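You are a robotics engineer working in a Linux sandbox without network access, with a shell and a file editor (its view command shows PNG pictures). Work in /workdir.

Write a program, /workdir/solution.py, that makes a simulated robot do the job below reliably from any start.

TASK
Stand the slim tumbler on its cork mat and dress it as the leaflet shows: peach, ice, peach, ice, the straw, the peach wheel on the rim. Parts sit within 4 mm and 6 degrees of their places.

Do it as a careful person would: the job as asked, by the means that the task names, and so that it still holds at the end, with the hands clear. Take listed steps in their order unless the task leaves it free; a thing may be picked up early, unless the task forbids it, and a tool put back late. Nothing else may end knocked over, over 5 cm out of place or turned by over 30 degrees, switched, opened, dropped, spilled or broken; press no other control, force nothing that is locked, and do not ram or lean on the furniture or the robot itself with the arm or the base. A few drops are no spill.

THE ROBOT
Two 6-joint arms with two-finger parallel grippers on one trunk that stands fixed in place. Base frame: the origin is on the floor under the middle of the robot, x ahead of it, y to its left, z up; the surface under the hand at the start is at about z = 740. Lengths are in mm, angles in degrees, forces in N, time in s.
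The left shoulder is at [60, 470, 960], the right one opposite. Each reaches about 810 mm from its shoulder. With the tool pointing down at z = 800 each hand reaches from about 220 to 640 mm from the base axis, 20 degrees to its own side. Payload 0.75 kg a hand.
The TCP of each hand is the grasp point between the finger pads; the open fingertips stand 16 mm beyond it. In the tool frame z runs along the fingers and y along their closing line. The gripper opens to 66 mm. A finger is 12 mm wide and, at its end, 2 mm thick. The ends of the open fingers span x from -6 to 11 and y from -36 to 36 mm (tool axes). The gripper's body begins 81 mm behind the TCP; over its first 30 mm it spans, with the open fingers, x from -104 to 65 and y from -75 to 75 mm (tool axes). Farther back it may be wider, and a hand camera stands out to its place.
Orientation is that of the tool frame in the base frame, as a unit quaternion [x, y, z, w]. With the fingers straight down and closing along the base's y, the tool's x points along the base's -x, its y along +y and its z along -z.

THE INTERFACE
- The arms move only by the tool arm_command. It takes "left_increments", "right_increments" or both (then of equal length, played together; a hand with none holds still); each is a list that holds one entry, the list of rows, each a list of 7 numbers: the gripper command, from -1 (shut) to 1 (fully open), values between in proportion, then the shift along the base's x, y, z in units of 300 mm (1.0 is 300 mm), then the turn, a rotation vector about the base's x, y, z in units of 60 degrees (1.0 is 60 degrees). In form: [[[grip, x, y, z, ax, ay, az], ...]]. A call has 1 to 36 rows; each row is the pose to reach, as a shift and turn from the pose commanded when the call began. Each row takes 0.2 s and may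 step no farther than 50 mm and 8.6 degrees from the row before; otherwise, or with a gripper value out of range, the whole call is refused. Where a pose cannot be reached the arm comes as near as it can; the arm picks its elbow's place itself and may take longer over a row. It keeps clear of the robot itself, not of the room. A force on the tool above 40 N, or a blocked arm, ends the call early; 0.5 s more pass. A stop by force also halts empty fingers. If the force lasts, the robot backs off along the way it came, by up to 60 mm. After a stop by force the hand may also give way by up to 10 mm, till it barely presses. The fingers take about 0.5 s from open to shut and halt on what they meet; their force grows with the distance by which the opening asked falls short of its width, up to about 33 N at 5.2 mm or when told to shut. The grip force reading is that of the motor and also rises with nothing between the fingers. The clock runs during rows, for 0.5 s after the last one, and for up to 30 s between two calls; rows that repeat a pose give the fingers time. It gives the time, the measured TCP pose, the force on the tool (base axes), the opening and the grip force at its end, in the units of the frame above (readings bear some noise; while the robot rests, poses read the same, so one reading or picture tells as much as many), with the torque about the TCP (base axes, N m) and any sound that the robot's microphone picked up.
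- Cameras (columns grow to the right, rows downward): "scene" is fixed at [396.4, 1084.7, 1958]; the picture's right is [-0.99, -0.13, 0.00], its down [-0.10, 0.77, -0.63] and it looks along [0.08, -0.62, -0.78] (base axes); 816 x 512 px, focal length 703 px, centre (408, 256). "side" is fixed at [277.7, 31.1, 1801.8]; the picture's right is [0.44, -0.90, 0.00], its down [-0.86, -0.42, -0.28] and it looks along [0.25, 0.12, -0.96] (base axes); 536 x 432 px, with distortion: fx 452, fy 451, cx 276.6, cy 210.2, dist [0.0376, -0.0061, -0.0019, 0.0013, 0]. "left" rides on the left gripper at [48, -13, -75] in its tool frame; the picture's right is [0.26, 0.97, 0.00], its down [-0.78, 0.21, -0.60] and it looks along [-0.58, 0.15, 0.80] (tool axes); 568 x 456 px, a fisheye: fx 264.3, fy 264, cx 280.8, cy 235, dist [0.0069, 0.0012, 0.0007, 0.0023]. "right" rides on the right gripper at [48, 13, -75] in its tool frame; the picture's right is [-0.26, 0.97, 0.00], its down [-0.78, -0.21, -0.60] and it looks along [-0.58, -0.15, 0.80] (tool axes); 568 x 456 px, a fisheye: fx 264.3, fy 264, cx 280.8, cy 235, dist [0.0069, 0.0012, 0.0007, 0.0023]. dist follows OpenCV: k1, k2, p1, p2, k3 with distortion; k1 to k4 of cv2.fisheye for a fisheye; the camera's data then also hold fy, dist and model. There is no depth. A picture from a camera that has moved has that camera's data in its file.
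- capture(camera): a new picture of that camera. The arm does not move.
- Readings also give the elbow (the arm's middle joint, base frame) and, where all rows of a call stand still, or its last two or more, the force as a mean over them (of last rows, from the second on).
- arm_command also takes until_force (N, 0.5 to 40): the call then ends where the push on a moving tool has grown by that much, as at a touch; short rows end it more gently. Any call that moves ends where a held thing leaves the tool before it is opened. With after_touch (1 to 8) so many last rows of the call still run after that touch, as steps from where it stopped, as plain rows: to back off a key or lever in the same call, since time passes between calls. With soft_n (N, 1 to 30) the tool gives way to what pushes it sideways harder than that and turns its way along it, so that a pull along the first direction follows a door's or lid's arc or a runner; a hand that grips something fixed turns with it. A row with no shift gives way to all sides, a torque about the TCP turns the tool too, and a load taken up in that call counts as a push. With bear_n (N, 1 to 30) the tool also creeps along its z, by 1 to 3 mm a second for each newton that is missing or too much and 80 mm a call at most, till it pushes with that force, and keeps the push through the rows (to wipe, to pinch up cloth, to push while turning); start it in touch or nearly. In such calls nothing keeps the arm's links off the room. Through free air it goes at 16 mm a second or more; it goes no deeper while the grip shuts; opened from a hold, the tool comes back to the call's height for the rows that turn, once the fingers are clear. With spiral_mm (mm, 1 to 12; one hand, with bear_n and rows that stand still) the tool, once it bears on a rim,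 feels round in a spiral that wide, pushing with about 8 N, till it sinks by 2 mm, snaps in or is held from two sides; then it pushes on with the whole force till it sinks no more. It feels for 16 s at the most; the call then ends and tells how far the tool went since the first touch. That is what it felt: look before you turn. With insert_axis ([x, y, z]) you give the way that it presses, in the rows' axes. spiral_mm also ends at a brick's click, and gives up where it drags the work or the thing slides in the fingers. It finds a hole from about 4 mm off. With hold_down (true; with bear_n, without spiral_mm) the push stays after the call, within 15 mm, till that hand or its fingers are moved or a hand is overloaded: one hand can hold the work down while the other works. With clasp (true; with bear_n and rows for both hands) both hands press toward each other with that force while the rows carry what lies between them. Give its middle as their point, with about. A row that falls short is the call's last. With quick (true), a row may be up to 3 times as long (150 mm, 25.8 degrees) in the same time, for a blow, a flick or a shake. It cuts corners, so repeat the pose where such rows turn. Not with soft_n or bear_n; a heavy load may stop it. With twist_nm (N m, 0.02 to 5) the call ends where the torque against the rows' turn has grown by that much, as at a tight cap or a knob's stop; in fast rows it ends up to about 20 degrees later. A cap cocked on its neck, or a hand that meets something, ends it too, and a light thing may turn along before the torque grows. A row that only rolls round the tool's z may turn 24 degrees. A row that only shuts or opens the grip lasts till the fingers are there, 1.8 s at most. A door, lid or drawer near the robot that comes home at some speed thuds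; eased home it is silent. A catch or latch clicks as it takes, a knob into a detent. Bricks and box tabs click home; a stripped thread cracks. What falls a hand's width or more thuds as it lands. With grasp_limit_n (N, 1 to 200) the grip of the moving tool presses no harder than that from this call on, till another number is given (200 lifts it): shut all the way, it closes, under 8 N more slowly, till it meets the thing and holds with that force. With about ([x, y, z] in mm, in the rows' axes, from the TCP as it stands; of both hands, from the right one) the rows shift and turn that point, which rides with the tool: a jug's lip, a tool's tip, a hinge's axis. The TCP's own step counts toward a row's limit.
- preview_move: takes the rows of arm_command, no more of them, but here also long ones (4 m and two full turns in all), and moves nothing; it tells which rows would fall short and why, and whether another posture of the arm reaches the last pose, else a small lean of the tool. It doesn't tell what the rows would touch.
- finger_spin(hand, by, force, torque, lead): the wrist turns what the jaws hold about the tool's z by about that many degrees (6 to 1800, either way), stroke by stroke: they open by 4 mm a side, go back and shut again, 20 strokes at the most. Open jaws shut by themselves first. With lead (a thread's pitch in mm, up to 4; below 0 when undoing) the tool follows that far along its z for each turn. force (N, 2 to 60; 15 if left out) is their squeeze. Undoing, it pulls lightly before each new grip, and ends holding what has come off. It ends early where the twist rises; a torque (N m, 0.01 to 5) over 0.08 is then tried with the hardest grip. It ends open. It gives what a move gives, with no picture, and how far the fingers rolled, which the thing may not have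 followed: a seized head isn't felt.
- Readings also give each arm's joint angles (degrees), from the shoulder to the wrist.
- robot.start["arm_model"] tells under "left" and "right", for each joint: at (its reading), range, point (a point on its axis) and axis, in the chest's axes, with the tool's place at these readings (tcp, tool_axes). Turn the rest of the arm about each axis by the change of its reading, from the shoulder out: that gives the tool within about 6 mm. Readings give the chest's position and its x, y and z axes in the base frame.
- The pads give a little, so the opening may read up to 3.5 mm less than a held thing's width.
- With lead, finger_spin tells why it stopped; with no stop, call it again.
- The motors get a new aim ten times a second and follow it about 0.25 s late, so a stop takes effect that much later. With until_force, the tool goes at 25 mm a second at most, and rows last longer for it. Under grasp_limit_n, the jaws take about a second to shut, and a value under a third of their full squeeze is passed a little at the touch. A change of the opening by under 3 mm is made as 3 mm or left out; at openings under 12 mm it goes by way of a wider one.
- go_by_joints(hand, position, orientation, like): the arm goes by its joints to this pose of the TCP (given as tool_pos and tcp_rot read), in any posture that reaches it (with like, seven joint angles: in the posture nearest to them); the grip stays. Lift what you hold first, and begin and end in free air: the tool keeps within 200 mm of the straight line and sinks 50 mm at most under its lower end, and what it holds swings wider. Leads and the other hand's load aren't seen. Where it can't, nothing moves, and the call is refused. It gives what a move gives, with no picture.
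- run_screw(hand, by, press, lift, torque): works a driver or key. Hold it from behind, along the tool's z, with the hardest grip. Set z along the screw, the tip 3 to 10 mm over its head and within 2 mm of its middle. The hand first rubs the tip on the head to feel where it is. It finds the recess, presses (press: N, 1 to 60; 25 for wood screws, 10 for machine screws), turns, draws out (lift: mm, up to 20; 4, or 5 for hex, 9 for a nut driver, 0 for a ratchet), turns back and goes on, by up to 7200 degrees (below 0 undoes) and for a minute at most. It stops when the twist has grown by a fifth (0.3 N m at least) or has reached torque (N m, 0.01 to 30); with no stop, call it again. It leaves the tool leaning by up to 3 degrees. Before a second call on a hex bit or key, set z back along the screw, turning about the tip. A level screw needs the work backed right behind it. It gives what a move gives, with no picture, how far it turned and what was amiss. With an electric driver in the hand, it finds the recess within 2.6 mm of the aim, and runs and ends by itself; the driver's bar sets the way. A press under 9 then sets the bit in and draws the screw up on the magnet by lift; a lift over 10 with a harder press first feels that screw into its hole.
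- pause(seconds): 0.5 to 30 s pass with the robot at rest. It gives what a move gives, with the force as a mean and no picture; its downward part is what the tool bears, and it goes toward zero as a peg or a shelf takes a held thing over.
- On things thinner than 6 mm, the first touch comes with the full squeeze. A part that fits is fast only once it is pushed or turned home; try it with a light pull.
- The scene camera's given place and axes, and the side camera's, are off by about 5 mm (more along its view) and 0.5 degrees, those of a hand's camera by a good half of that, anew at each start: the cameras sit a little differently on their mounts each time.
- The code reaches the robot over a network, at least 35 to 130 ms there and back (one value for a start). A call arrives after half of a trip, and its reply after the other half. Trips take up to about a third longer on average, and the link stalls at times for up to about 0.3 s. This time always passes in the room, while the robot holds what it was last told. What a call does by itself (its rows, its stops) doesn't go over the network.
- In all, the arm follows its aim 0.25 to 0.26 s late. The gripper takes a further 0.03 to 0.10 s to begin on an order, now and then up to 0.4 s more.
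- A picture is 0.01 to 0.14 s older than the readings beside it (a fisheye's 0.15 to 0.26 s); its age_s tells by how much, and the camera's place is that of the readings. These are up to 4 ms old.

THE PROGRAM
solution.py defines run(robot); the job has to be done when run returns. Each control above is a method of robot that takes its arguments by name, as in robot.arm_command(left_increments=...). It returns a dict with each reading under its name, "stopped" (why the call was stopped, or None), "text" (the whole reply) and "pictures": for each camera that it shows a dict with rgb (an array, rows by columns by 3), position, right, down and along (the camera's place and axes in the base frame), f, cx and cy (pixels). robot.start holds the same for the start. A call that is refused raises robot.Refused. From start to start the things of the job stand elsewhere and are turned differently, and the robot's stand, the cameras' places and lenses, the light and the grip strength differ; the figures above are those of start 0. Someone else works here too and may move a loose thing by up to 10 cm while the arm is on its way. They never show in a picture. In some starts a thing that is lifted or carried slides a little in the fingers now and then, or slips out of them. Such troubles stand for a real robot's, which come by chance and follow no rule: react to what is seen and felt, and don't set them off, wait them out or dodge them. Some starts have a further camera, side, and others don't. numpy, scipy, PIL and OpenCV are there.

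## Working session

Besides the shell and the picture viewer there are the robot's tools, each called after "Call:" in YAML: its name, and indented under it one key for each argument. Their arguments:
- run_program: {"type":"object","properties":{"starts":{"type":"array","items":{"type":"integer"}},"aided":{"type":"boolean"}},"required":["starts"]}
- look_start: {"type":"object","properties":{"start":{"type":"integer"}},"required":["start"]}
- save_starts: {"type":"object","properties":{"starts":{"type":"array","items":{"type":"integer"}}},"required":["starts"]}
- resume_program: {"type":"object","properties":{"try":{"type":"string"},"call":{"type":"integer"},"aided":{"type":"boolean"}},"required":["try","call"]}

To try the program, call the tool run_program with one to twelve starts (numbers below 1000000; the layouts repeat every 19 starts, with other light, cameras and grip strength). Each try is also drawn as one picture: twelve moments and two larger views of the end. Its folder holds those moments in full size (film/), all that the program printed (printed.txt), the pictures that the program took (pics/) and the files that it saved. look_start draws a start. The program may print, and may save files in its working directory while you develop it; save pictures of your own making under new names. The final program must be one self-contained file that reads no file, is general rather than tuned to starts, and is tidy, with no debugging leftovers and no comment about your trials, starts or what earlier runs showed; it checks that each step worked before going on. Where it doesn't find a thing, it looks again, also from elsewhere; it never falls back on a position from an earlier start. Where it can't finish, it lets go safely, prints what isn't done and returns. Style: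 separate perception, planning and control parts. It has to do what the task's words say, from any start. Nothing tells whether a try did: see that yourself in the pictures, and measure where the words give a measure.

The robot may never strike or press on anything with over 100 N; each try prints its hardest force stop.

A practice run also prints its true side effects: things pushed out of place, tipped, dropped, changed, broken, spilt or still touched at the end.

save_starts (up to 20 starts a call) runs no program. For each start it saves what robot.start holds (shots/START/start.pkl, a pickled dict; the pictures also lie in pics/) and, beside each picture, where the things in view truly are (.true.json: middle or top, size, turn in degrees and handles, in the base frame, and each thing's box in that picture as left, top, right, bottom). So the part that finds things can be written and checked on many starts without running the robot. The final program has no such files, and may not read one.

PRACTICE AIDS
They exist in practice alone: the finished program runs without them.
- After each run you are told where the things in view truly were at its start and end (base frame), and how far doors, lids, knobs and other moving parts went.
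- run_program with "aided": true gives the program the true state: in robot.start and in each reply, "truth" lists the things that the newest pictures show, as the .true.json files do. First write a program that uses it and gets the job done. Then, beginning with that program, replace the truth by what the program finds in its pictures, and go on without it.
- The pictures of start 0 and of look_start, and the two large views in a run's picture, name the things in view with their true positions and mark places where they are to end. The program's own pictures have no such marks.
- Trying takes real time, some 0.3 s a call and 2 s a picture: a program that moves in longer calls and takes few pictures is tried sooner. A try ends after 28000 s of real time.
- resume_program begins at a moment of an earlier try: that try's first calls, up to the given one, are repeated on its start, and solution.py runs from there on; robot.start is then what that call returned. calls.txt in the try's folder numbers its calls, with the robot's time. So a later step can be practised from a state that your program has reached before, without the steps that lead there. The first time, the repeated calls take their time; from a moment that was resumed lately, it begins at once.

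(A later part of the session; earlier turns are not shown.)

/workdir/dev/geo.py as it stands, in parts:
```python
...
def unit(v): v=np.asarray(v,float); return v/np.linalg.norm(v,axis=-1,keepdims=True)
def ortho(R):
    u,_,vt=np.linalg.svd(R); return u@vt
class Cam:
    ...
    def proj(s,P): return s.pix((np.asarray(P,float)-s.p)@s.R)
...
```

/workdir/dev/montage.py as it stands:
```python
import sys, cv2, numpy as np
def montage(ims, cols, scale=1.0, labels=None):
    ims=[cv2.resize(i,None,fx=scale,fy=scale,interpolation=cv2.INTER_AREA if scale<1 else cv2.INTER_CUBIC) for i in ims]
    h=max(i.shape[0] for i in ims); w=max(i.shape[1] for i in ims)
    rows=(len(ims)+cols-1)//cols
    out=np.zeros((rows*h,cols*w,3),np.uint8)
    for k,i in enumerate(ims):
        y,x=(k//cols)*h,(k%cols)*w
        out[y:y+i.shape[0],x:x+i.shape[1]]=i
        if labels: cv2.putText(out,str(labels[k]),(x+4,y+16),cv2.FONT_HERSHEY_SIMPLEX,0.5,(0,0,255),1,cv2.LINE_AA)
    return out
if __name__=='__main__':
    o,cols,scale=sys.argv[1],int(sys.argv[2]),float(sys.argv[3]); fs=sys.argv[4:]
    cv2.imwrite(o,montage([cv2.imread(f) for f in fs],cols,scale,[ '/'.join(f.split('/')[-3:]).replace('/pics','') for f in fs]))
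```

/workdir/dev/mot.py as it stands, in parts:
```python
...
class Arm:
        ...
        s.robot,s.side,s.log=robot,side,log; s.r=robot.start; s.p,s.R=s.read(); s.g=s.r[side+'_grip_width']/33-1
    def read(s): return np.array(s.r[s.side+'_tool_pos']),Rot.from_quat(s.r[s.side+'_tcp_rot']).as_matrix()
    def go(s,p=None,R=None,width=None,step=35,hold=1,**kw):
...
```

View /workdir/tmp/a.png

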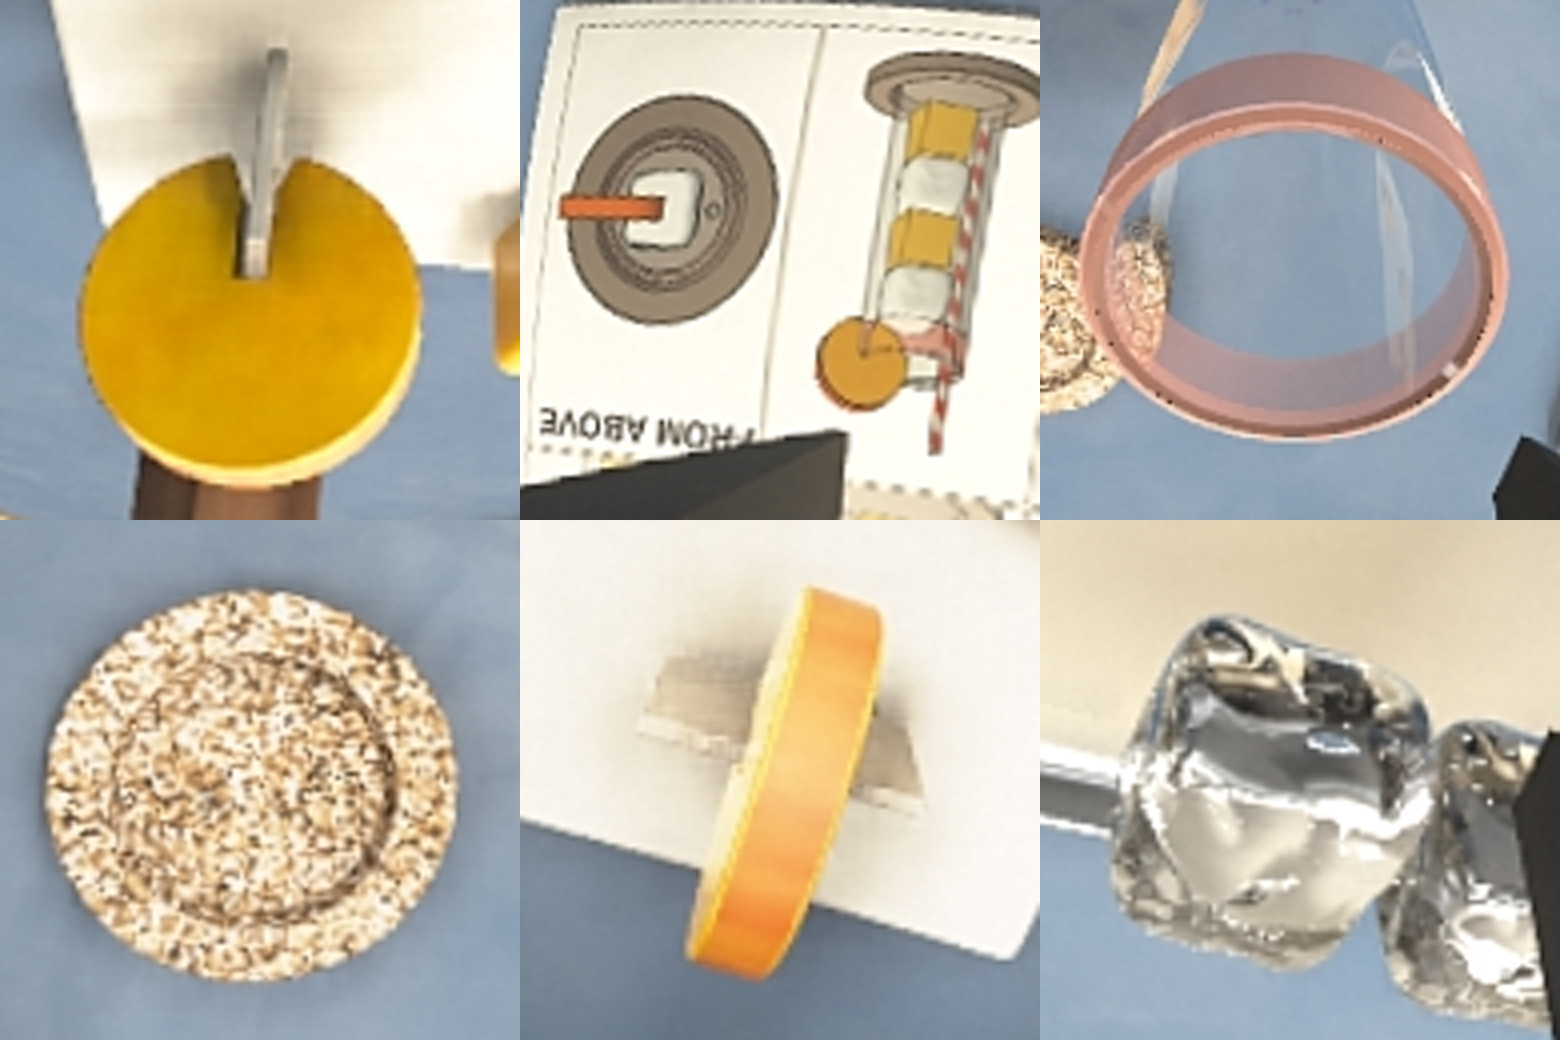

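```bash
cd /workdir; cat > dev/edge.py <<'E'
from geo import *
import copy
from scipy.optimize import least_squares
from scipy.ndimage import map_coordinates
def ring(r,z,n=72): a=np.arange(n)*2*np.pi/n; return np.stack([r*np.cos(a),r*np.sin(a),np.full(n,z)],1)
def rrect(w,h,r,z):
    o=[]
    for k,(sx,sy) in enumerate([(1,1),(-1,1),(-1,-1),(1,-1)]):
        a=np.radians(k*90+np.linspace(0,90,7)); o.append(np.stack([sx*(w/2-r)+r*np.cos(a),sy*(h/2-r)+r*np.sin(a),np.full(7,z)],1))
    return np.vstack(o)
def rbox(w,h,d,r):
    o=[]
    for s in(-1,1):
        for e in np.radians([0,22,45,68,90]):
            k=r*(1-np.cos(e)); o.append(rrect(w-2*k,h-2*k,r-k+1e-3,s*(d/2-r+r*np.sin(e))))
    return np.vstack(o)
def Rz(a): return Rot.from_euler('z',a,degrees=True).as_matrix()
def silhouette(P,cam,spacing=3):
    v=P-cam.p; ax=unit(v.mean(0)); e1=unit(np.cross(ax,[0.3,0.5,0.8] if abs(ax@unit([0.3,0.5,0.8]))<.9 else [1,0,0])); e2=np.cross(ax,e1)
    g=np.stack([v@e1,v@e2],1)/(v@ax)[:,None]
    h=cv2.convexHull((g*1000).astype(np.float32),returnPoints=False)[:,0]
    a,b=h,np.roll(h,-1); L=np.linalg.norm(unit(v[a])-unit(v[b]),axis=1)*cam.fx; c=np.r_[0,np.cumsum(L)]
    s=np.arange(spacing/2,c[-1],spacing); k=np.searchsorted(c,s)-1; f=(s-c[k])/L[k]
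    Q=P[a[k]]*(1-f[:,None])+P[b[k]]*f[:,None]
    n=unit(np.cross(v[a[k]],v[b[k]])); n*=-np.sign(n@ax)[:,None]
    uv=cam.proj(Q); t=unit(cam.proj(Q+0.05*unit(P[b[k]]-P[a[k]]))-uv); m=np.stack([t[:,1],-t[:,0]],1)
    m*=np.sign(((cam.proj(Q+0.05*n)-uv)*m).sum(1))[:,None]
    return Q,uv,m,(a[k],b[k],f)
def warmth(rgb):
    f=cv2.GaussianBlur(rgb.astype(np.float32),(0,0),0.6); return (f[...,0]-f[...,2])/(f[...,0]+f[...,2]+30)
def search(F,V,uv,m,L):
    s=np.arange(-L-2,L+2.01,0.5); pts=uv[:,None]+s[None,:,None]*m[:,None]
    pr=map_coordinates(F,[pts[...,1],pts[...,0]],order=1,mode='nearest'); vv=map_coordinates(V,[pts[...,1],pts[...,0]],order=1,cval=0)
    g=pr[:,:-4]-pr[:,4:]; sc=s[2:-2]
    w=g*np.exp(-0.5*(sc/L)**2); k=np.clip(w.argmax(1),1,len(sc)-2); i=np.arange(len(k))
    a,b,c=g[i,k-1],g[i,k],g[i,k+1]; off=np.clip(0.5*(a-c)/np.minimum(a-2*b+c,-1e-6),-1,1)
    dark=np.minimum(vv[i,np.clip(k+2+6,0,len(s)-1)],vv[i,np.clip(k+2-4,0,len(s)-1)])
    return sc[k]+0.5*off,b,dark
def models(T):
    M=[]
    for t in T:
        c=np.array(t['centre']); R=Rz(t['yaw']); n=t['name']
        if 'mat' in n: P=np.vstack([ring(48,0),ring(48,10),ring(47,11)]); c[2]=740
        elif 'tumbler' in n: P=np.vstack([ring(29,160),ring(29,144)]); c[2]=740
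        elif 'board' in n: P=np.vstack([rrect(170,110,4,0),rrect(170,110,4,10)]); c[2]=740
        elif 'pan' in n: P=np.vstack([rrect(140,90,12,12),rrect(134,84,10,0)]); c[2]=740
        elif 'stand' in n: P=rbox(50,50,50,1)
        elif 'piece' in n: P=rbox(29,29,29,3); c[2]=764.5
        else: continue
        M.append((n,P@R.T+c))
    return M
def moved(cam,x):
    c=copy.copy(cam); c.p=cam.p+x[:3]; c.R=Rot.from_rotvec(x[3:],degrees=True).as_matrix()@cam.R; return c
def fitcam(pic,T,x0=None,draw=None):
    cam=Cam(pic); rgb=pic['rgb']; F=np.clip(warmth(rgb),-1,0.6); V=rgb.max(2).astype(np.float32); M=models(T)
    x=np.zeros(6) if x0 is None else x0.copy()
    for L in [20,14,10,6,4,3,3]:
        c=moved(cam,x); Qs,Us,Ns,I=[],[],[],[]
        for j,(n,P) in enumerate(M):
            if (unit(P.mean(0)-c.p)@c.R[:,2])<0.3: continue
            Q,uv,m,_=silhouette(P,c); d,g,dark=search(F,V,uv,m,L); ok=(g>0.05)&(dark>70)
            Qs.append(Q[ok]); Us.append((uv+d[:,None]*m)[ok]); Ns.append(m[ok]); I+= [j]*ok.sum()
        Q,U,N=map(np.vstack,(Qs,Us,Ns))
        res=lambda x: np.r_[((moved(cam,x).proj(Q)-U)*N).sum(1),x[:3]/30,x[3:]/10]
        s=least_squares(res,x,loss='cauchy',f_scale=max(0.5,L/5)); x=s.x
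    r=res(x)[:-6]; cov=np.linalg.inv(s.jac.T@s.jac)
    if draw is not None:
        im=cv2.resize(rgb[...,::-1],None,fx=2,fy=2,interpolation=cv2.INTER_CUBIC)
        for u,e in zip(moved(cam,x).proj(Q),r): cv2.circle(im,tuple(((u+.25)*2).round().astype(int)),1,(0,255,0) if abs(e)<1 else (0,0,255),-1)
        draw.append(im)
    I=np.array(I)
    return x,np.sqrt(np.diag(cov)),np.mean(abs(r)<1),len(r),{M[j][0][-5:]:round(float(np.median(r[I==j])),2) for j in set(I)}
E
cat > dev/an1.py <<'E'
from edge import *
from montage import montage
import sys
np.set_printoptions(precision=1,suppress=True,linewidth=170)
st,log=pickle.load(open(sys.argv[1],'rb')); known={}
for t in st['truth']: known.setdefault(t['name'],[]).append(t)
D=[];out=[];prev={}
for i,e in enumerate(log):
    new={}
    for t in e['truth']: new.setdefault(t['name'],[]).append(t)
    for k,v in new.items():
        if len(v)>=len(known.get(k,[])): known[k]=v
    T=[t for v in known.values() for t in v]
    tries=[fitcam(e['pic'],T,x0) for x0 in [None]+([prev[e['cam']]] if e['cam'] in prev else [])]
    x=max(tries,key=lambda a:a[2]*a[3])[0]
    x,sd,inl,n,med=fitcam(e['pic'],T,x,D); prev[e['cam']]=x
    cam=Cam(e['pic']); p=np.array(e['read'][e['side']+'_tool_pos']); dp=x[:3]+Rot.from_rotvec(x[3:],degrees=True).apply(p-cam.p)-(p-cam.p)
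    out.append((x,sd,inl,n))
    print(i,e['cam'],x,'sd',sd[[0,3]],f'{inl:.2f}',n,'tcp',dp,med if i<4 else '')
pickle.dump(out,open(sys.argv[1].replace('log.pkl','fit.pkl'),'wb'))
cv2.imwrite('tmp/a.png',montage([D[i] for i in eval(sys.argv[2])],2,0.8))
E
cd dev; python3 - <<'E'
E
cd ..; PYTHONPATH=dev python3 dev/an1.py runs/004_start1/log.pkl "[1,4,17,25]"
```

```text
Traceback (most recent call last):
  File "/workdir/dev/an1.py", line 1, in <module>
    from edge import *
  File "/workdir/dev/edge.py", line 1, in <module>
    from geo import *
  File "/workdir/dev/geo.py", line 1, in <module>
    import numpy as np, cv2, json, pickle, glob
ModuleNotFoundError: No module named 'cv2'
```

View /workdir/tmp/a.png

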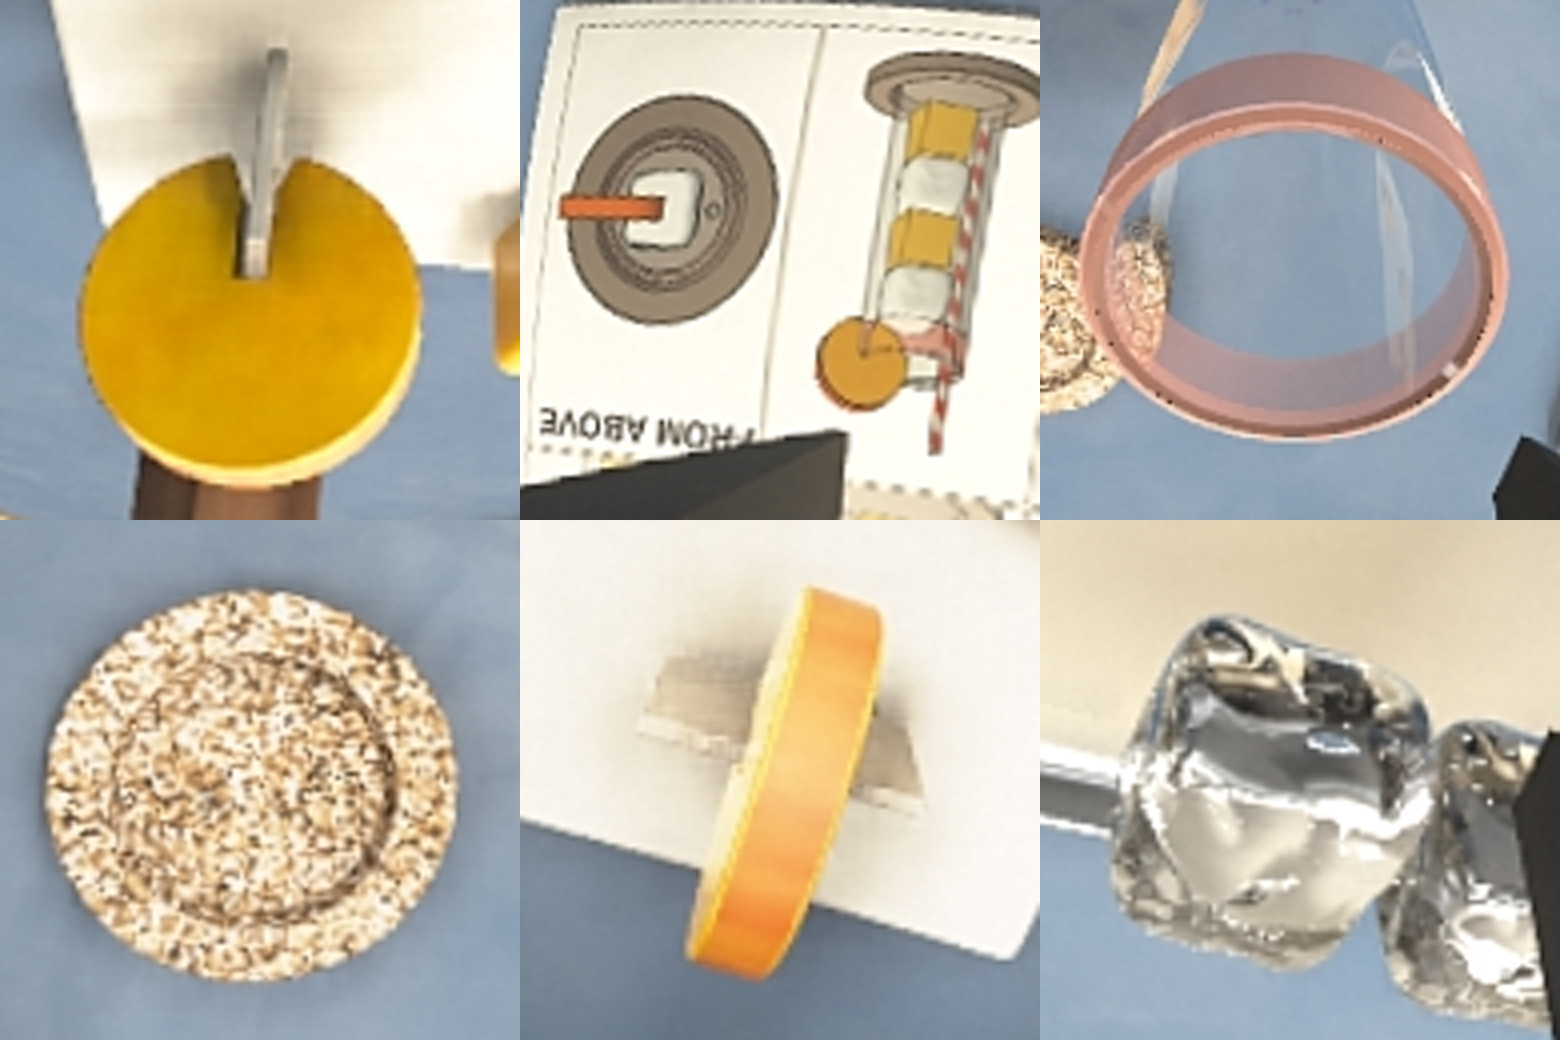

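```bash
cd /workdir; echo $PYTHONPATH; python3 dev/an1.py runs/004_start1/log.pkl "[1,4,17,25]"
```

```text
0 left [ 3.2 -2.  -2.8  3.9 -0.  -0.7] sd [0.4 0.1] 0.79 329 tcp [ 3.2  2.5 -2.6] {'k mat': 0.46, 'mbler': -0.31, 'piece': 0.4, 'board': 0.31, 'e pan': 0.13}
1 scene [ 4.5 -7.  -0.5  0.4  0.  -0.5] sd [2.6 0.1] 0.84 262 tcp [-0.1 -4.3 -3.8] {'k mat': 0.17, 'mbler': -0.86, 'piece': 1.0, 'board': 0.26, 'stand': 0.57, 'e pan': -0.06}
2 side [ 6.4 -7.6 -3.9  0.3  0.5 -0.1] sd [5.8 0.3] 0.85 235 tcp [ 0.  -3.9 -5.1] {'k mat': -0.14, 'mbler': -0.03, 'piece': 1.06, 'board': -0.38, 'stand': 0.47, 'e pan': -0.18}
3 left [ 3.6 -1.8 -3.   3.8  0.2 -1.2] sd [0.2 0.1] 0.77 341 tcp [ 3.4  2.  -3. ] {'k mat': 0.87, 'mbler': -0.06, 'piece': 0.71, 'board': 0.39, 'e pan': 0.33}
4 left [ 3.1 -2.6 -2.5  3.4 -0.  -1.8] sd [0.2 0.1] 0.71 389 tcp [ 3.  -1.7 -2.7] 
5 left [ 1.2 -2.2 -5.   3.9 -0.2 -1.4] sd [0.2 0.1] 0.83 263 tcp [ 2.3  1.9 -2.5] 
6 left [ 3.9 -3.1 -1.4  3.7 -0.3 -0.9] sd [0.2 0.1] 0.74 315 tcp [ 3.8  1.2 -3.1] 
7 left [ 1.6 -3.7 -3.5  4.4 -0.5 -1.1] sd [0.3 0.1] 0.88 273 tcp [ 2.5  2.5 -2.6] 
8 left [ 3.2 -2.  -3.5  3.9 -0.  -0.8] sd [0.3 0.1] 0.77 336 tcp [ 3.3  2.4 -3.3] 
9 left [ 3.8 -8.9  3.6  4.6  2.   0.1] sd [8.3 0.5] 0.96 94 tcp [ 1.5 -3.6  3.6] 
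10 left [-7.8 -0.9 -0.7  3.1 -0.7 -0.5] sd [4.2 1.3] 0.98 116 tcp [-6.8  2.6  1. ] 
11 left [-1.  -2.7  2.6  3.5  1.  -1.3] sd [1.  0.6] 0.96 175 tcp [-1.9  0.7  3.1] 
12 left [ 0.2 -2.2  0.4  2.   1.2 -2.9] sd [0.5 0.6] 0.91 187 tcp [ 0.2 -3.7 -0.2] 
13 left [30.2 11.7 19.3 -3.3 12.6 -1.8] sd [2.7 0.5] 0.82 174 tcp [16.6  7.1 11.4] 
14 left [-1.3 -7.4  2.4  4.3  1.   0. ] sd [7.6 0.6] 0.92 86 tcp [-2.4 -2.4  3.2] 
15 left [ 5.3 -1.4 -3.7  3.3  0.1  0. ] sd [1.9 0.1] 0.86 257 tcp [ 5.1  2.4 -4.4] 
16 left [ 1.2 -1.1 -5.   2.9 -0.6 -0.1] sd [10.8  0.4] 0.93 57 tcp [ 1.6  0.5 -5.1] 
17 left [ 4.2 -2.8 -3.1  3.6  0.1  0. ] sd [1.3 0.1] 0.80 275 tcp [ 4.1  1.9 -3.4] 
18 left [-9.2 -0.9 -9.3  2.8 -3.4 -0.9] sd [3.  0.1] 0.84 186 tcp [-6.2  0.7 -5.7] 
19 left [-1.4  0.6 -3.2  2.6 -1.5 -1.1] sd [2.7 0.2] 0.88 189 tcp [ 0.4  3.  -2.1] 
20 left [-0.7 -3.2 -1.4  3.  -1.  -2.6] sd [2.9 0.8] 0.98 98 tcp [ 0.3 -1.6 -0.8] 
21 left [ 2.4  2.8 -5.9  2.   0.3 -2.3] sd [9.8 3.8] 1.00 11 tcp [ 1.4  1.1 -6.9] Traceback (most recent call last):
  File "/workdir/dev/an1.py", line 14, in <module>
    tries=[fitcam(e['pic'],T,x0) for x0 in [None]+([prev[e['cam']]] if e['cam'] in prev else [])]
           ~~~~~~^^^^^^^^^^^^^^^
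  File "/workdir/dev/edge.py", line 63, in fitcam
    Q,U,N=map(np.vstack,(Qs,Us,Ns))
    ^^^^^
    return _nx.concatenate(arrs, 0, dtype=dtype, casting=casting)
           ~~~~~~~~~~~~~~~^^^^^^^^^^^^^^^^^^^^^^^^^^^^^^^^^^^^^^^
ValueError: need at least one array to concatenate
```

```bash
cd /workdir; python3 - <<'E'
import re
s=open('dev/edge.py').read()
s=s.replace("Qs,Us,Ns,I=[],[],[],[]","Qs,Us,Ns,I=[np.zeros((0,3))],[np.zeros((0,2))],[np.zeros((0,2))],[]")
s=s.replace("    I=np.array(I)\n","    I=np.array(I,int)\n")
s=s.replace("np.mean(abs(r)<1)","np.sum(abs(r)<1)/max(len(r),1)")
open('dev/edge.py','w').write(s)
E
python3 dev/an1.py runs/004_start1/log.pkl "[1,4,17,25]" | tail -15
```

```text
22 left [0. 0. 0. 0. 0. 0.] sd [30. 10.] 0.00 0 tcp [0. 0. 0.] 
23 left [  6.8 -25.4  -7.2   5.5  -0.5   0.2] sd [7.3 0.7] 0.86 64 tcp [  7.  -21.3  -3.9] 
24 left [ 2.5 -2.  -1.7  3.  -2.  -0.4] sd [1.8 0.1] 0.76 291 tcp [ 4.5  1.  -1.8] 
25 left [ 3.7 -1.3 -0.6  3.  -1.6 -1. ] sd [0.6 0.1] 0.68 337 tcp [ 5.3  1.8 -0.7] 
26 left [ 3.  -1.1 -0.5  2.3 -0.8 -2.4] sd [0.4 0.1] 0.62 429 tcp [ 2.  -1.2 -1.5] 
27 left [ 4.3 -2.7  1.2  3.  -1.7 -1.6] sd [0.6 0.2] 0.70 294 tcp [ 5.3  0.9 -0.7] 
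28 left [-5.  -1.7 -5.   2.8 -3.4 -1.2] sd [0.8 0.1] 0.59 337 tcp [-0.6  0.8 -1.6] 
29 left [ 2.3 -1.3 -0.9  2.5 -1.6 -1.9] sd [0.6 0.1] 0.60 403 tcp [ 3.2 -0.2 -0.7] 
30 left [-2.3 -9.   3.   4.2 -3.4 -0.7] sd [0.9 0.3] 0.79 268 tcp [ 1.7 -3.3 -1.1] 
31 left [-1.5 -3.6 -3.5  1.9 -2.1 -2.8] sd [0.3 0.1] 0.74 271 tcp [-2.2 -5.5 -2.6] 
32 left [-1.5 -3.8 -3.6  3.2 -2.7 -0.1] sd [2.3 0.2] 0.76 284 tcp [ 1.5 -0.2 -3.1] 
33 right [ 0.7  3.6  2.5 -1.2 -1.3 -0.5] sd [4.  0.2] 0.80 202 tcp [2.2 1.9 3.3] 
34 right [ 2.1  2.6 -0.1 -0.9 -1.2 -0.6] sd [3.4 0.2] 0.74 189 tcp [3.5 1.1 0.8] 
35 right [ 4.1  2.5  2.  -0.9 -0.7  0.3] sd [2.  0.1] 0.80 218 tcp [4.4 2.2 2.2] 
36 right [-0.9  1.9  1.5 -0.8 -1.6  0.2] sd [1.9 0.1] 0.77 221 tcp [0.  1.6 3. ] 
```

View /workdir/tmp/a.png

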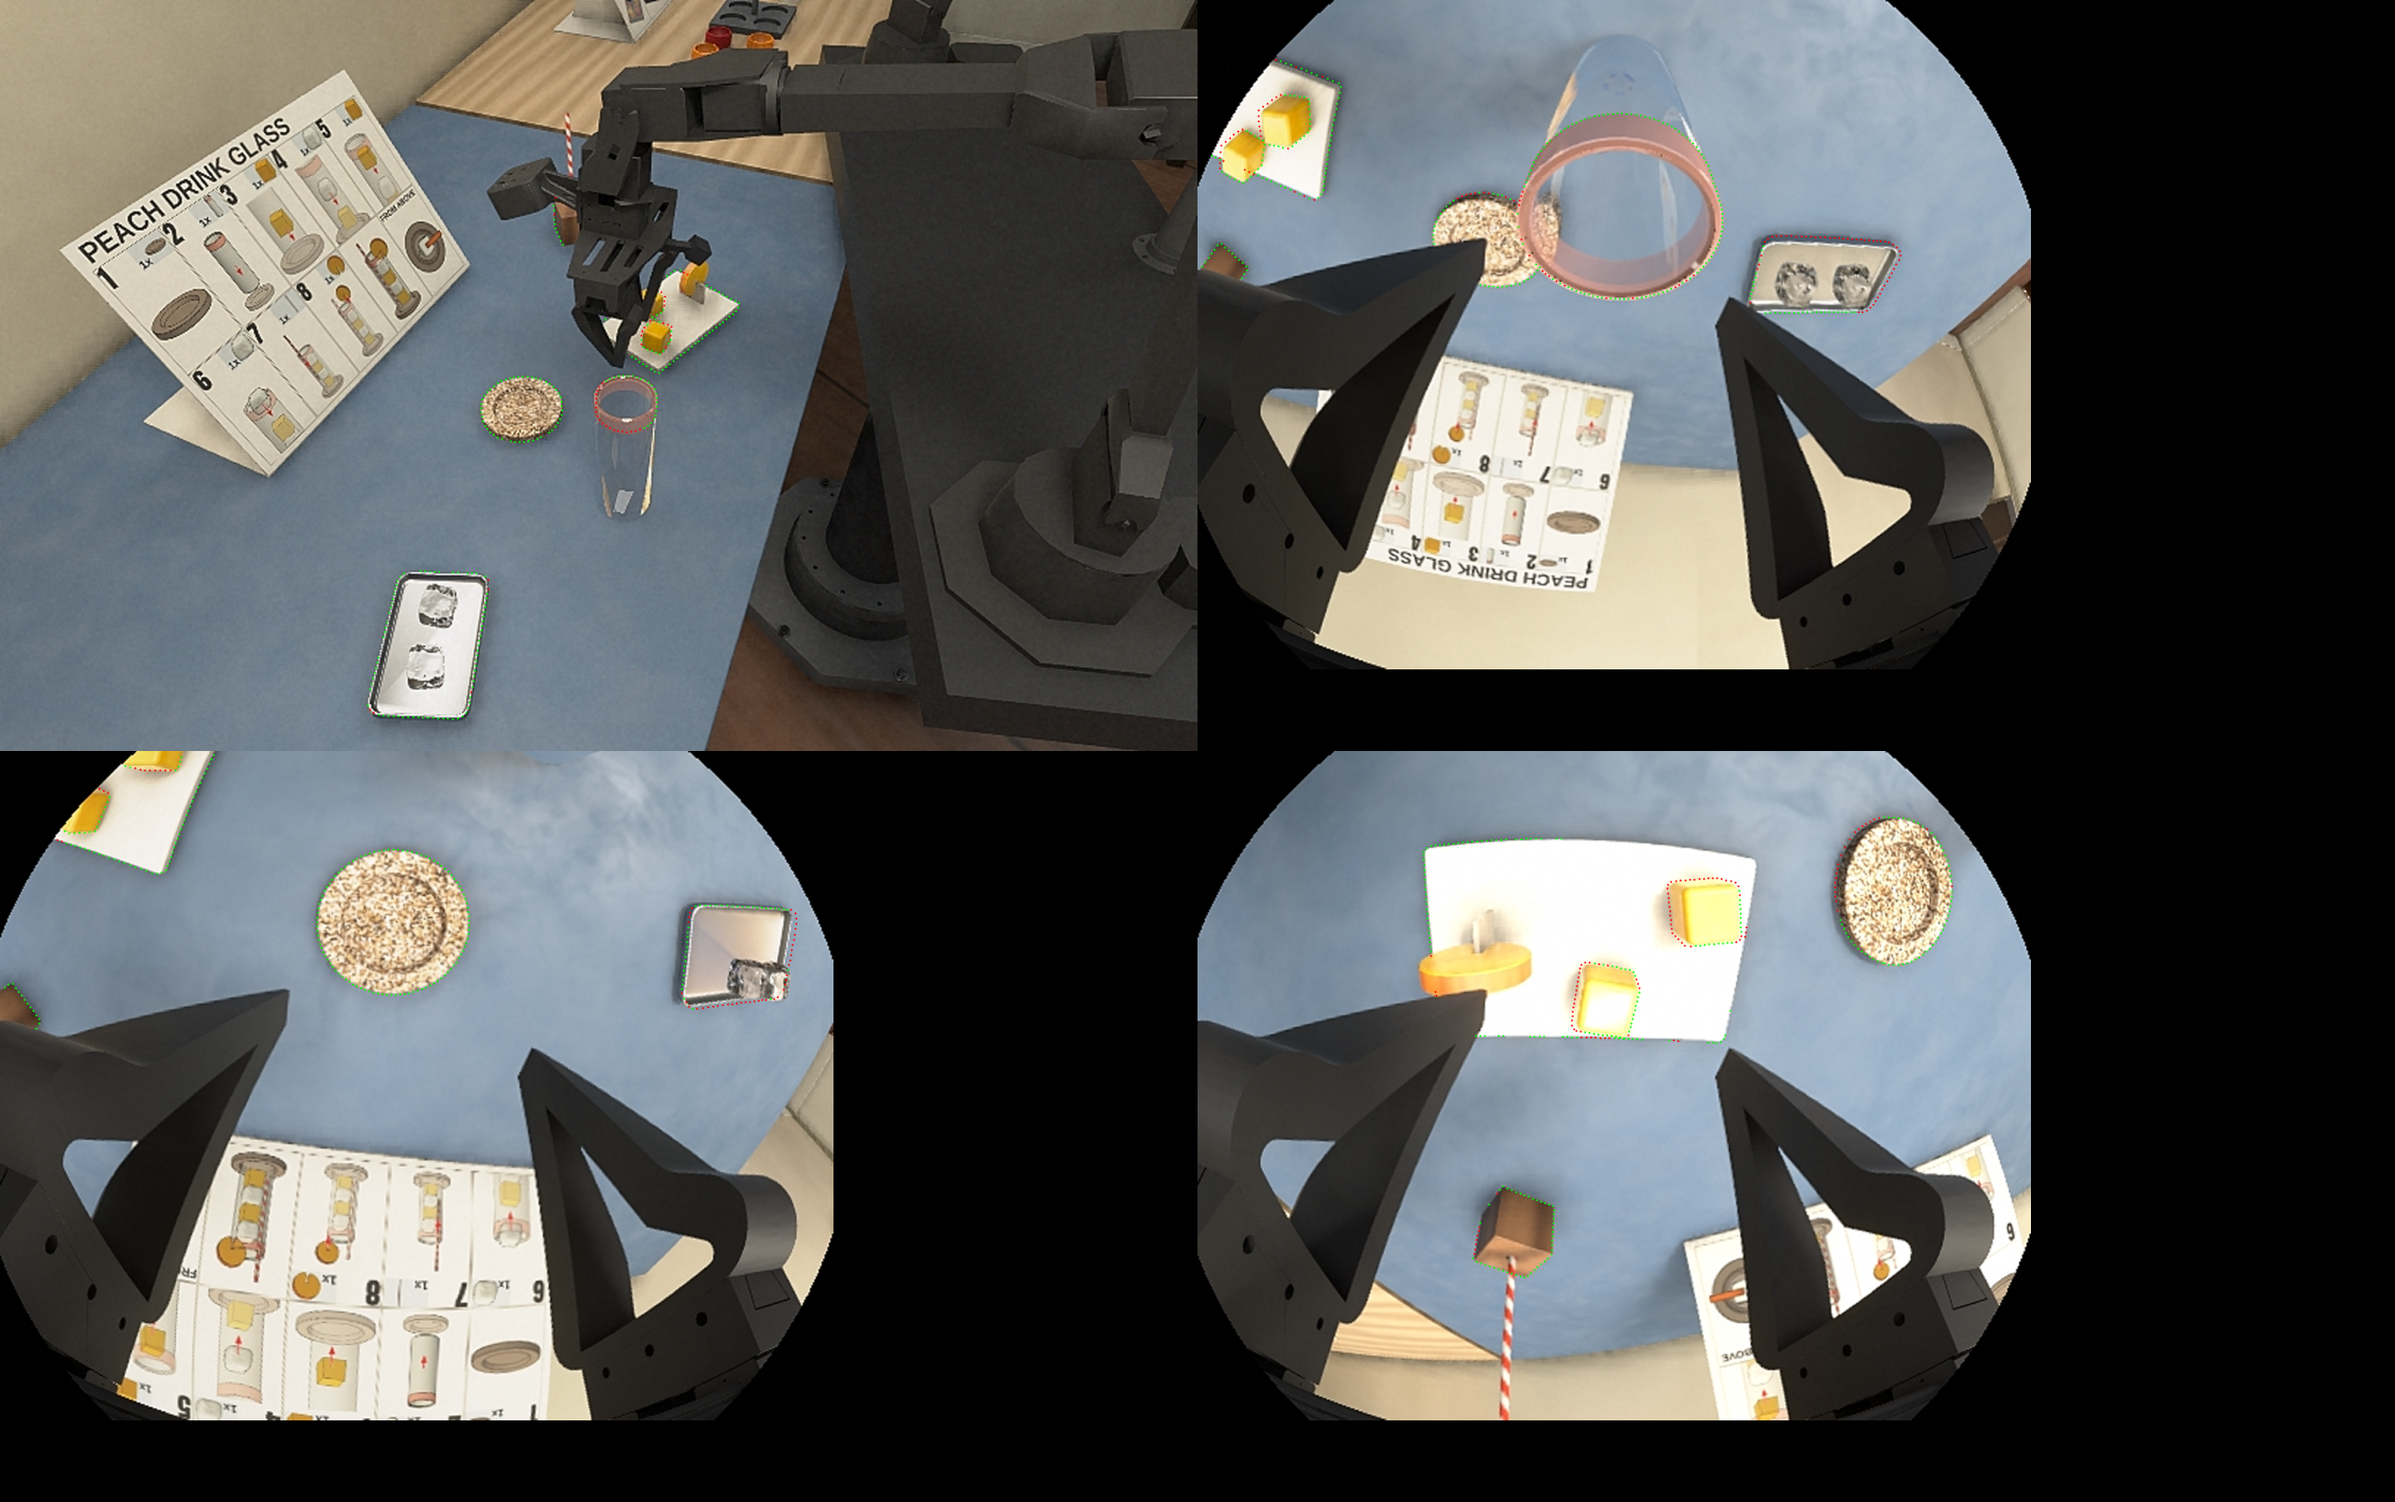

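```bash
cd /workdir; cat > dev/kin.py <<'E'
from geo import *
class Kin:
    def __init__(s,st,side):
        m=st['arm_model'][side]; s.k=[0,1,3,4,5,6]; c=np.array([0,0,960.])
        s.q0=np.array(m['at'])[s.k]; s.pt=np.array(m['point'])[s.k]+c; s.ax=unit(np.array(m['axis'])[s.k]); s.p0=np.array(m['tcp'])+c; s.R0=ortho(np.array(m['tool_axes']).T)
    def fk(s,q,jac=False):
        R=np.eye(3); t=np.zeros(3); A=[];P=[]
        for a,p,d in zip(s.ax,s.pt,np.radians(q-s.q0)):
            A.append(R@a); P.append(R@p+t); E=cv2.Rodrigues(a*d)[0]; t=t+R@(p-E@p); R=R@E
        p=R@s.p0+t
        if jac: A=np.array(A); return p,R@s.R0,np.vstack([np.cross(A,p-np.array(P)).T*np.pi/180,A.T]),np.array(P)
        return p,R@s.R0
    def ik(s,p,R,q):
        q=np.array(q,float)
        for _ in range(30):
            a,B,J,_=s.fk(q,True); e=np.r_[p-a,np.degrees(cv2.Rodrigues(R@B.T)[0].ravel())]
            d=np.linalg.solve(J.T@J+1e-4*np.eye(6),J.T@e); q+=d*min(1,15/abs(d).max())
            if abs(d).max()<1e-4: break
        return q
E
cat > dev/an2.py <<'E'
from edge import *; from kin import *
import sys
np.set_printoptions(precision=2,suppress=True,linewidth=170)
st,log=pickle.load(open(sys.argv[1]+'/log.pkl','rb')); fit=pickle.load(open(sys.argv[1]+'/fit.pkl','rb'))
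side='left'; K=Kin(st,side); D=[]
for i,(e,(x,sd,inl,n)) in enumerate(zip(log,fit)):
    if e['cam']!=side: continue
    r=e['read']; q=np.array(r[side+'_joint angles'])[K.k]; p=np.array(r[side+'_tool_pos']); R=Rot.from_quat(r[side+'_tcp_rot']).as_matrix()
    a,B=K.fk(q); cam=Cam(e['pic'])
    if i<6: print(i,'fk err',a-p,Rot.from_matrix(B@R.T).as_rotvec(degrees=True),'cam in tool',(cam.p-p)@R, 'cmd-read q',K.ik(*e['cmd'],q)-K.ik(p,R,q))
    if sd[3]<0.35 and abs(x).max()<10: D.append((i,K.ik(p,R,q),cam,x,sd))
def model(z,q,cam):
    p,R,J,P=K.fk(q,True)
    g=np.r_[0,J[2,1:]]/10
    p2,R2=K.fk(q+z[:6]+np.r_[0,z[12:15][:2],0,z[14],0]*g); dR=R2@R.T
    cp=p2+dR@(cam.p-p)+R2@z[6:9]+z[15:18]; cR=Rot.from_rotvec(R2@z[9:12],degrees=True).as_matrix()@dR
    return np.r_[cp-cam.p,Rot.from_matrix(cR).as_rotvec(degrees=True)]
for pri in ([3]*6+[3]*3+[.3]*3+[1e-3]*3+[1e-3]*3,[3]*6+[3]*3+[.3]*3+[1]*3+[1e-3]*3,[3]*6+[3]*3+[.3]*3+[1]*3+[5]*3):
    f=lambda z:np.r_[np.concatenate([(model(z,q,c)-x)/np.hypot(sd,[.7]*3+[.2]*3) for i,q,c,x,sd in D]),z/pri]
    s=least_squares(f,np.zeros(18),loss='soft_l1'); print(s.cost,s.x)
for i,q,c,x,sd in D: print(i,q.round(),x-model(s.x,q,c))
E
python3 dev/an2.py runs/004_start1
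```

```text
0 fk err [-0.04  0.01  0.01] [-0.05 -0.05  0.03] cam in tool [ 48.73 -12.63 -73.87] cmd-read q [-0.06 -0.06 -0.17 -0.26  0.03  0.15]
3 fk err [-0.34 -0.32 -0.14] [-0.05  0.03  0.11] cam in tool [ 48.8  -12.87 -74.16] cmd-read q [ 0.09 -0.03  0.77 -0.34 -0.48  0.47]
4 fk err [-0.3  -0.09 -0.68] [-0.    0.02  0.03] cam in tool [ 49.05 -12.51 -74.25] cmd-read q [ 0.19 -0.85  0.26 -0.81 -0.23  1.02]
5 fk err [-0.3  -0.1  -0.25] [ 0.01  0.17 -0.03] cam in tool [ 48.47 -12.23 -74.17] cmd-read q [-0.23  0.57 -0.95  0.16  0.68  0.31]
117.4018547107552 [ 1.24  0.51 -0.47 -3.8   0.61  1.24 -1.85  1.01  1.06  0.02  0.18 -0.02  0.   -0.   -0.    0.   -0.   -0.  ]
110.61697905595346 [ 1.27  1.82 -1.   -3.88  0.81  1.29 -0.58  0.82  0.39  0.06 -0.01 -0.02  1.22 -0.33 -0.46  0.   -0.   -0.  ]
97.04212766022171 [ 1.04  0.9   0.37 -3.91  0.37  1.1   0.42  1.04 -0.02  0.1  -0.06 -0.02  0.76  0.29 -0.41  3.8  -4.57  0.43]
0 [13.  9. 92.  0. 79. -0.] [-0.   -0.56  0.16  0.09  0.03  0.04]
3 [13. 11. 98.  0. 71. -1.] [ 0.92 -0.58 -0.03  0.08  0.19  0.06]
4 [ 13.   1. 115.   1.  44.  -1.] [ 1.05 -1.13  0.67  0.22 -0.19 -0.02]
5 [ 13.  11. 100.  -0.  69.  40.] [-0.05 -0.49 -0.04  0.22 -0.11 -0.09]
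6 [ 13.  12.  98.   1.  71. -41.] [-0.13 -1.44 -0.49  0.03 -0.39  0.35]
7 [13. 24. 82.  0. 94. -0.] [-1.14 -1.01 -0.63  0.28 -0.37 -0.1 ]
8 [13. 11. 93.  1. 78. -1.] [ 0.22 -0.48 -0.51  0.05  0.01 -0.01]
15 [21. 36. 52.  0. 82. -0.] [ 2.8   2.52 -1.46 -0.29  0.89 -0.11]
17 [21. 47. 43.  0. 90. -0.] [ 1.99  1.69 -0.91 -0.15  0.86 -0.09]
18 [21. 31. 74.  1. 56. -1.] [-11.11   2.63  -6.91  -0.5   -2.82   0.18]
19 [21. 49. 54.  1. 77. -0.] [-3.26  4.34 -1.02 -1.12 -0.73 -0.29]
24 [47. 29. 69.  1. 73. -0.] [-0.8   0.63  0.84  0.06  0.23  0.09]
25 [47. 39. 67.  0. 75. -0.] [ 0.83  1.2   1.83 -0.05  0.69 -0.03]
26 [47. 31. 92.  1. 39. -1.] [ 1.25  1.18  2.1  -0.18  0.78 -0.27]
27 [ 47.  41.  69.   1.  71. -41.] [ 0.61  0.77  1.6  -0.05  0.35 -0.33]
28 [47. 41. 69.  0. 70. 40.] [-6.35  0.27 -0.62 -0.11 -1.13  0.09]
29 [53. 39. 78. -2. 55. 12.] [-0.05  0.66  1.81 -0.02  0.61 -0.19]
30 [ 52.  45.  64.   1.  73. -71.] [-5.91 -4.32  2.2   1.27 -0.99  0.5 ]
31 [ 56.  24. 116. -32.  13.  44.] [-2.01 -0.94 -0.76  0.26 -0.68  0.23]
32 [47. 27. 67.  1. 75. -0.] [-4.86 -0.97 -1.01  0.24 -0.51  0.22]
```

```bash
cd /workdir; python3 - <<'E'
import cv2,sys,numpy as np
sys.path.insert(0,'dev'); from montage import montage
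ims=[cv2.imread(f'runs/003_start1/pics/{n}.png') for n in ['035_left','043_left','047_left','052_left']]
ims=[(255*(i/255.)**0.55).astype(np.uint8) for i in ims]
cv2.imwrite('tmp/a.png',montage(ims,2,1.2))
E
```

```text
(no output)
```

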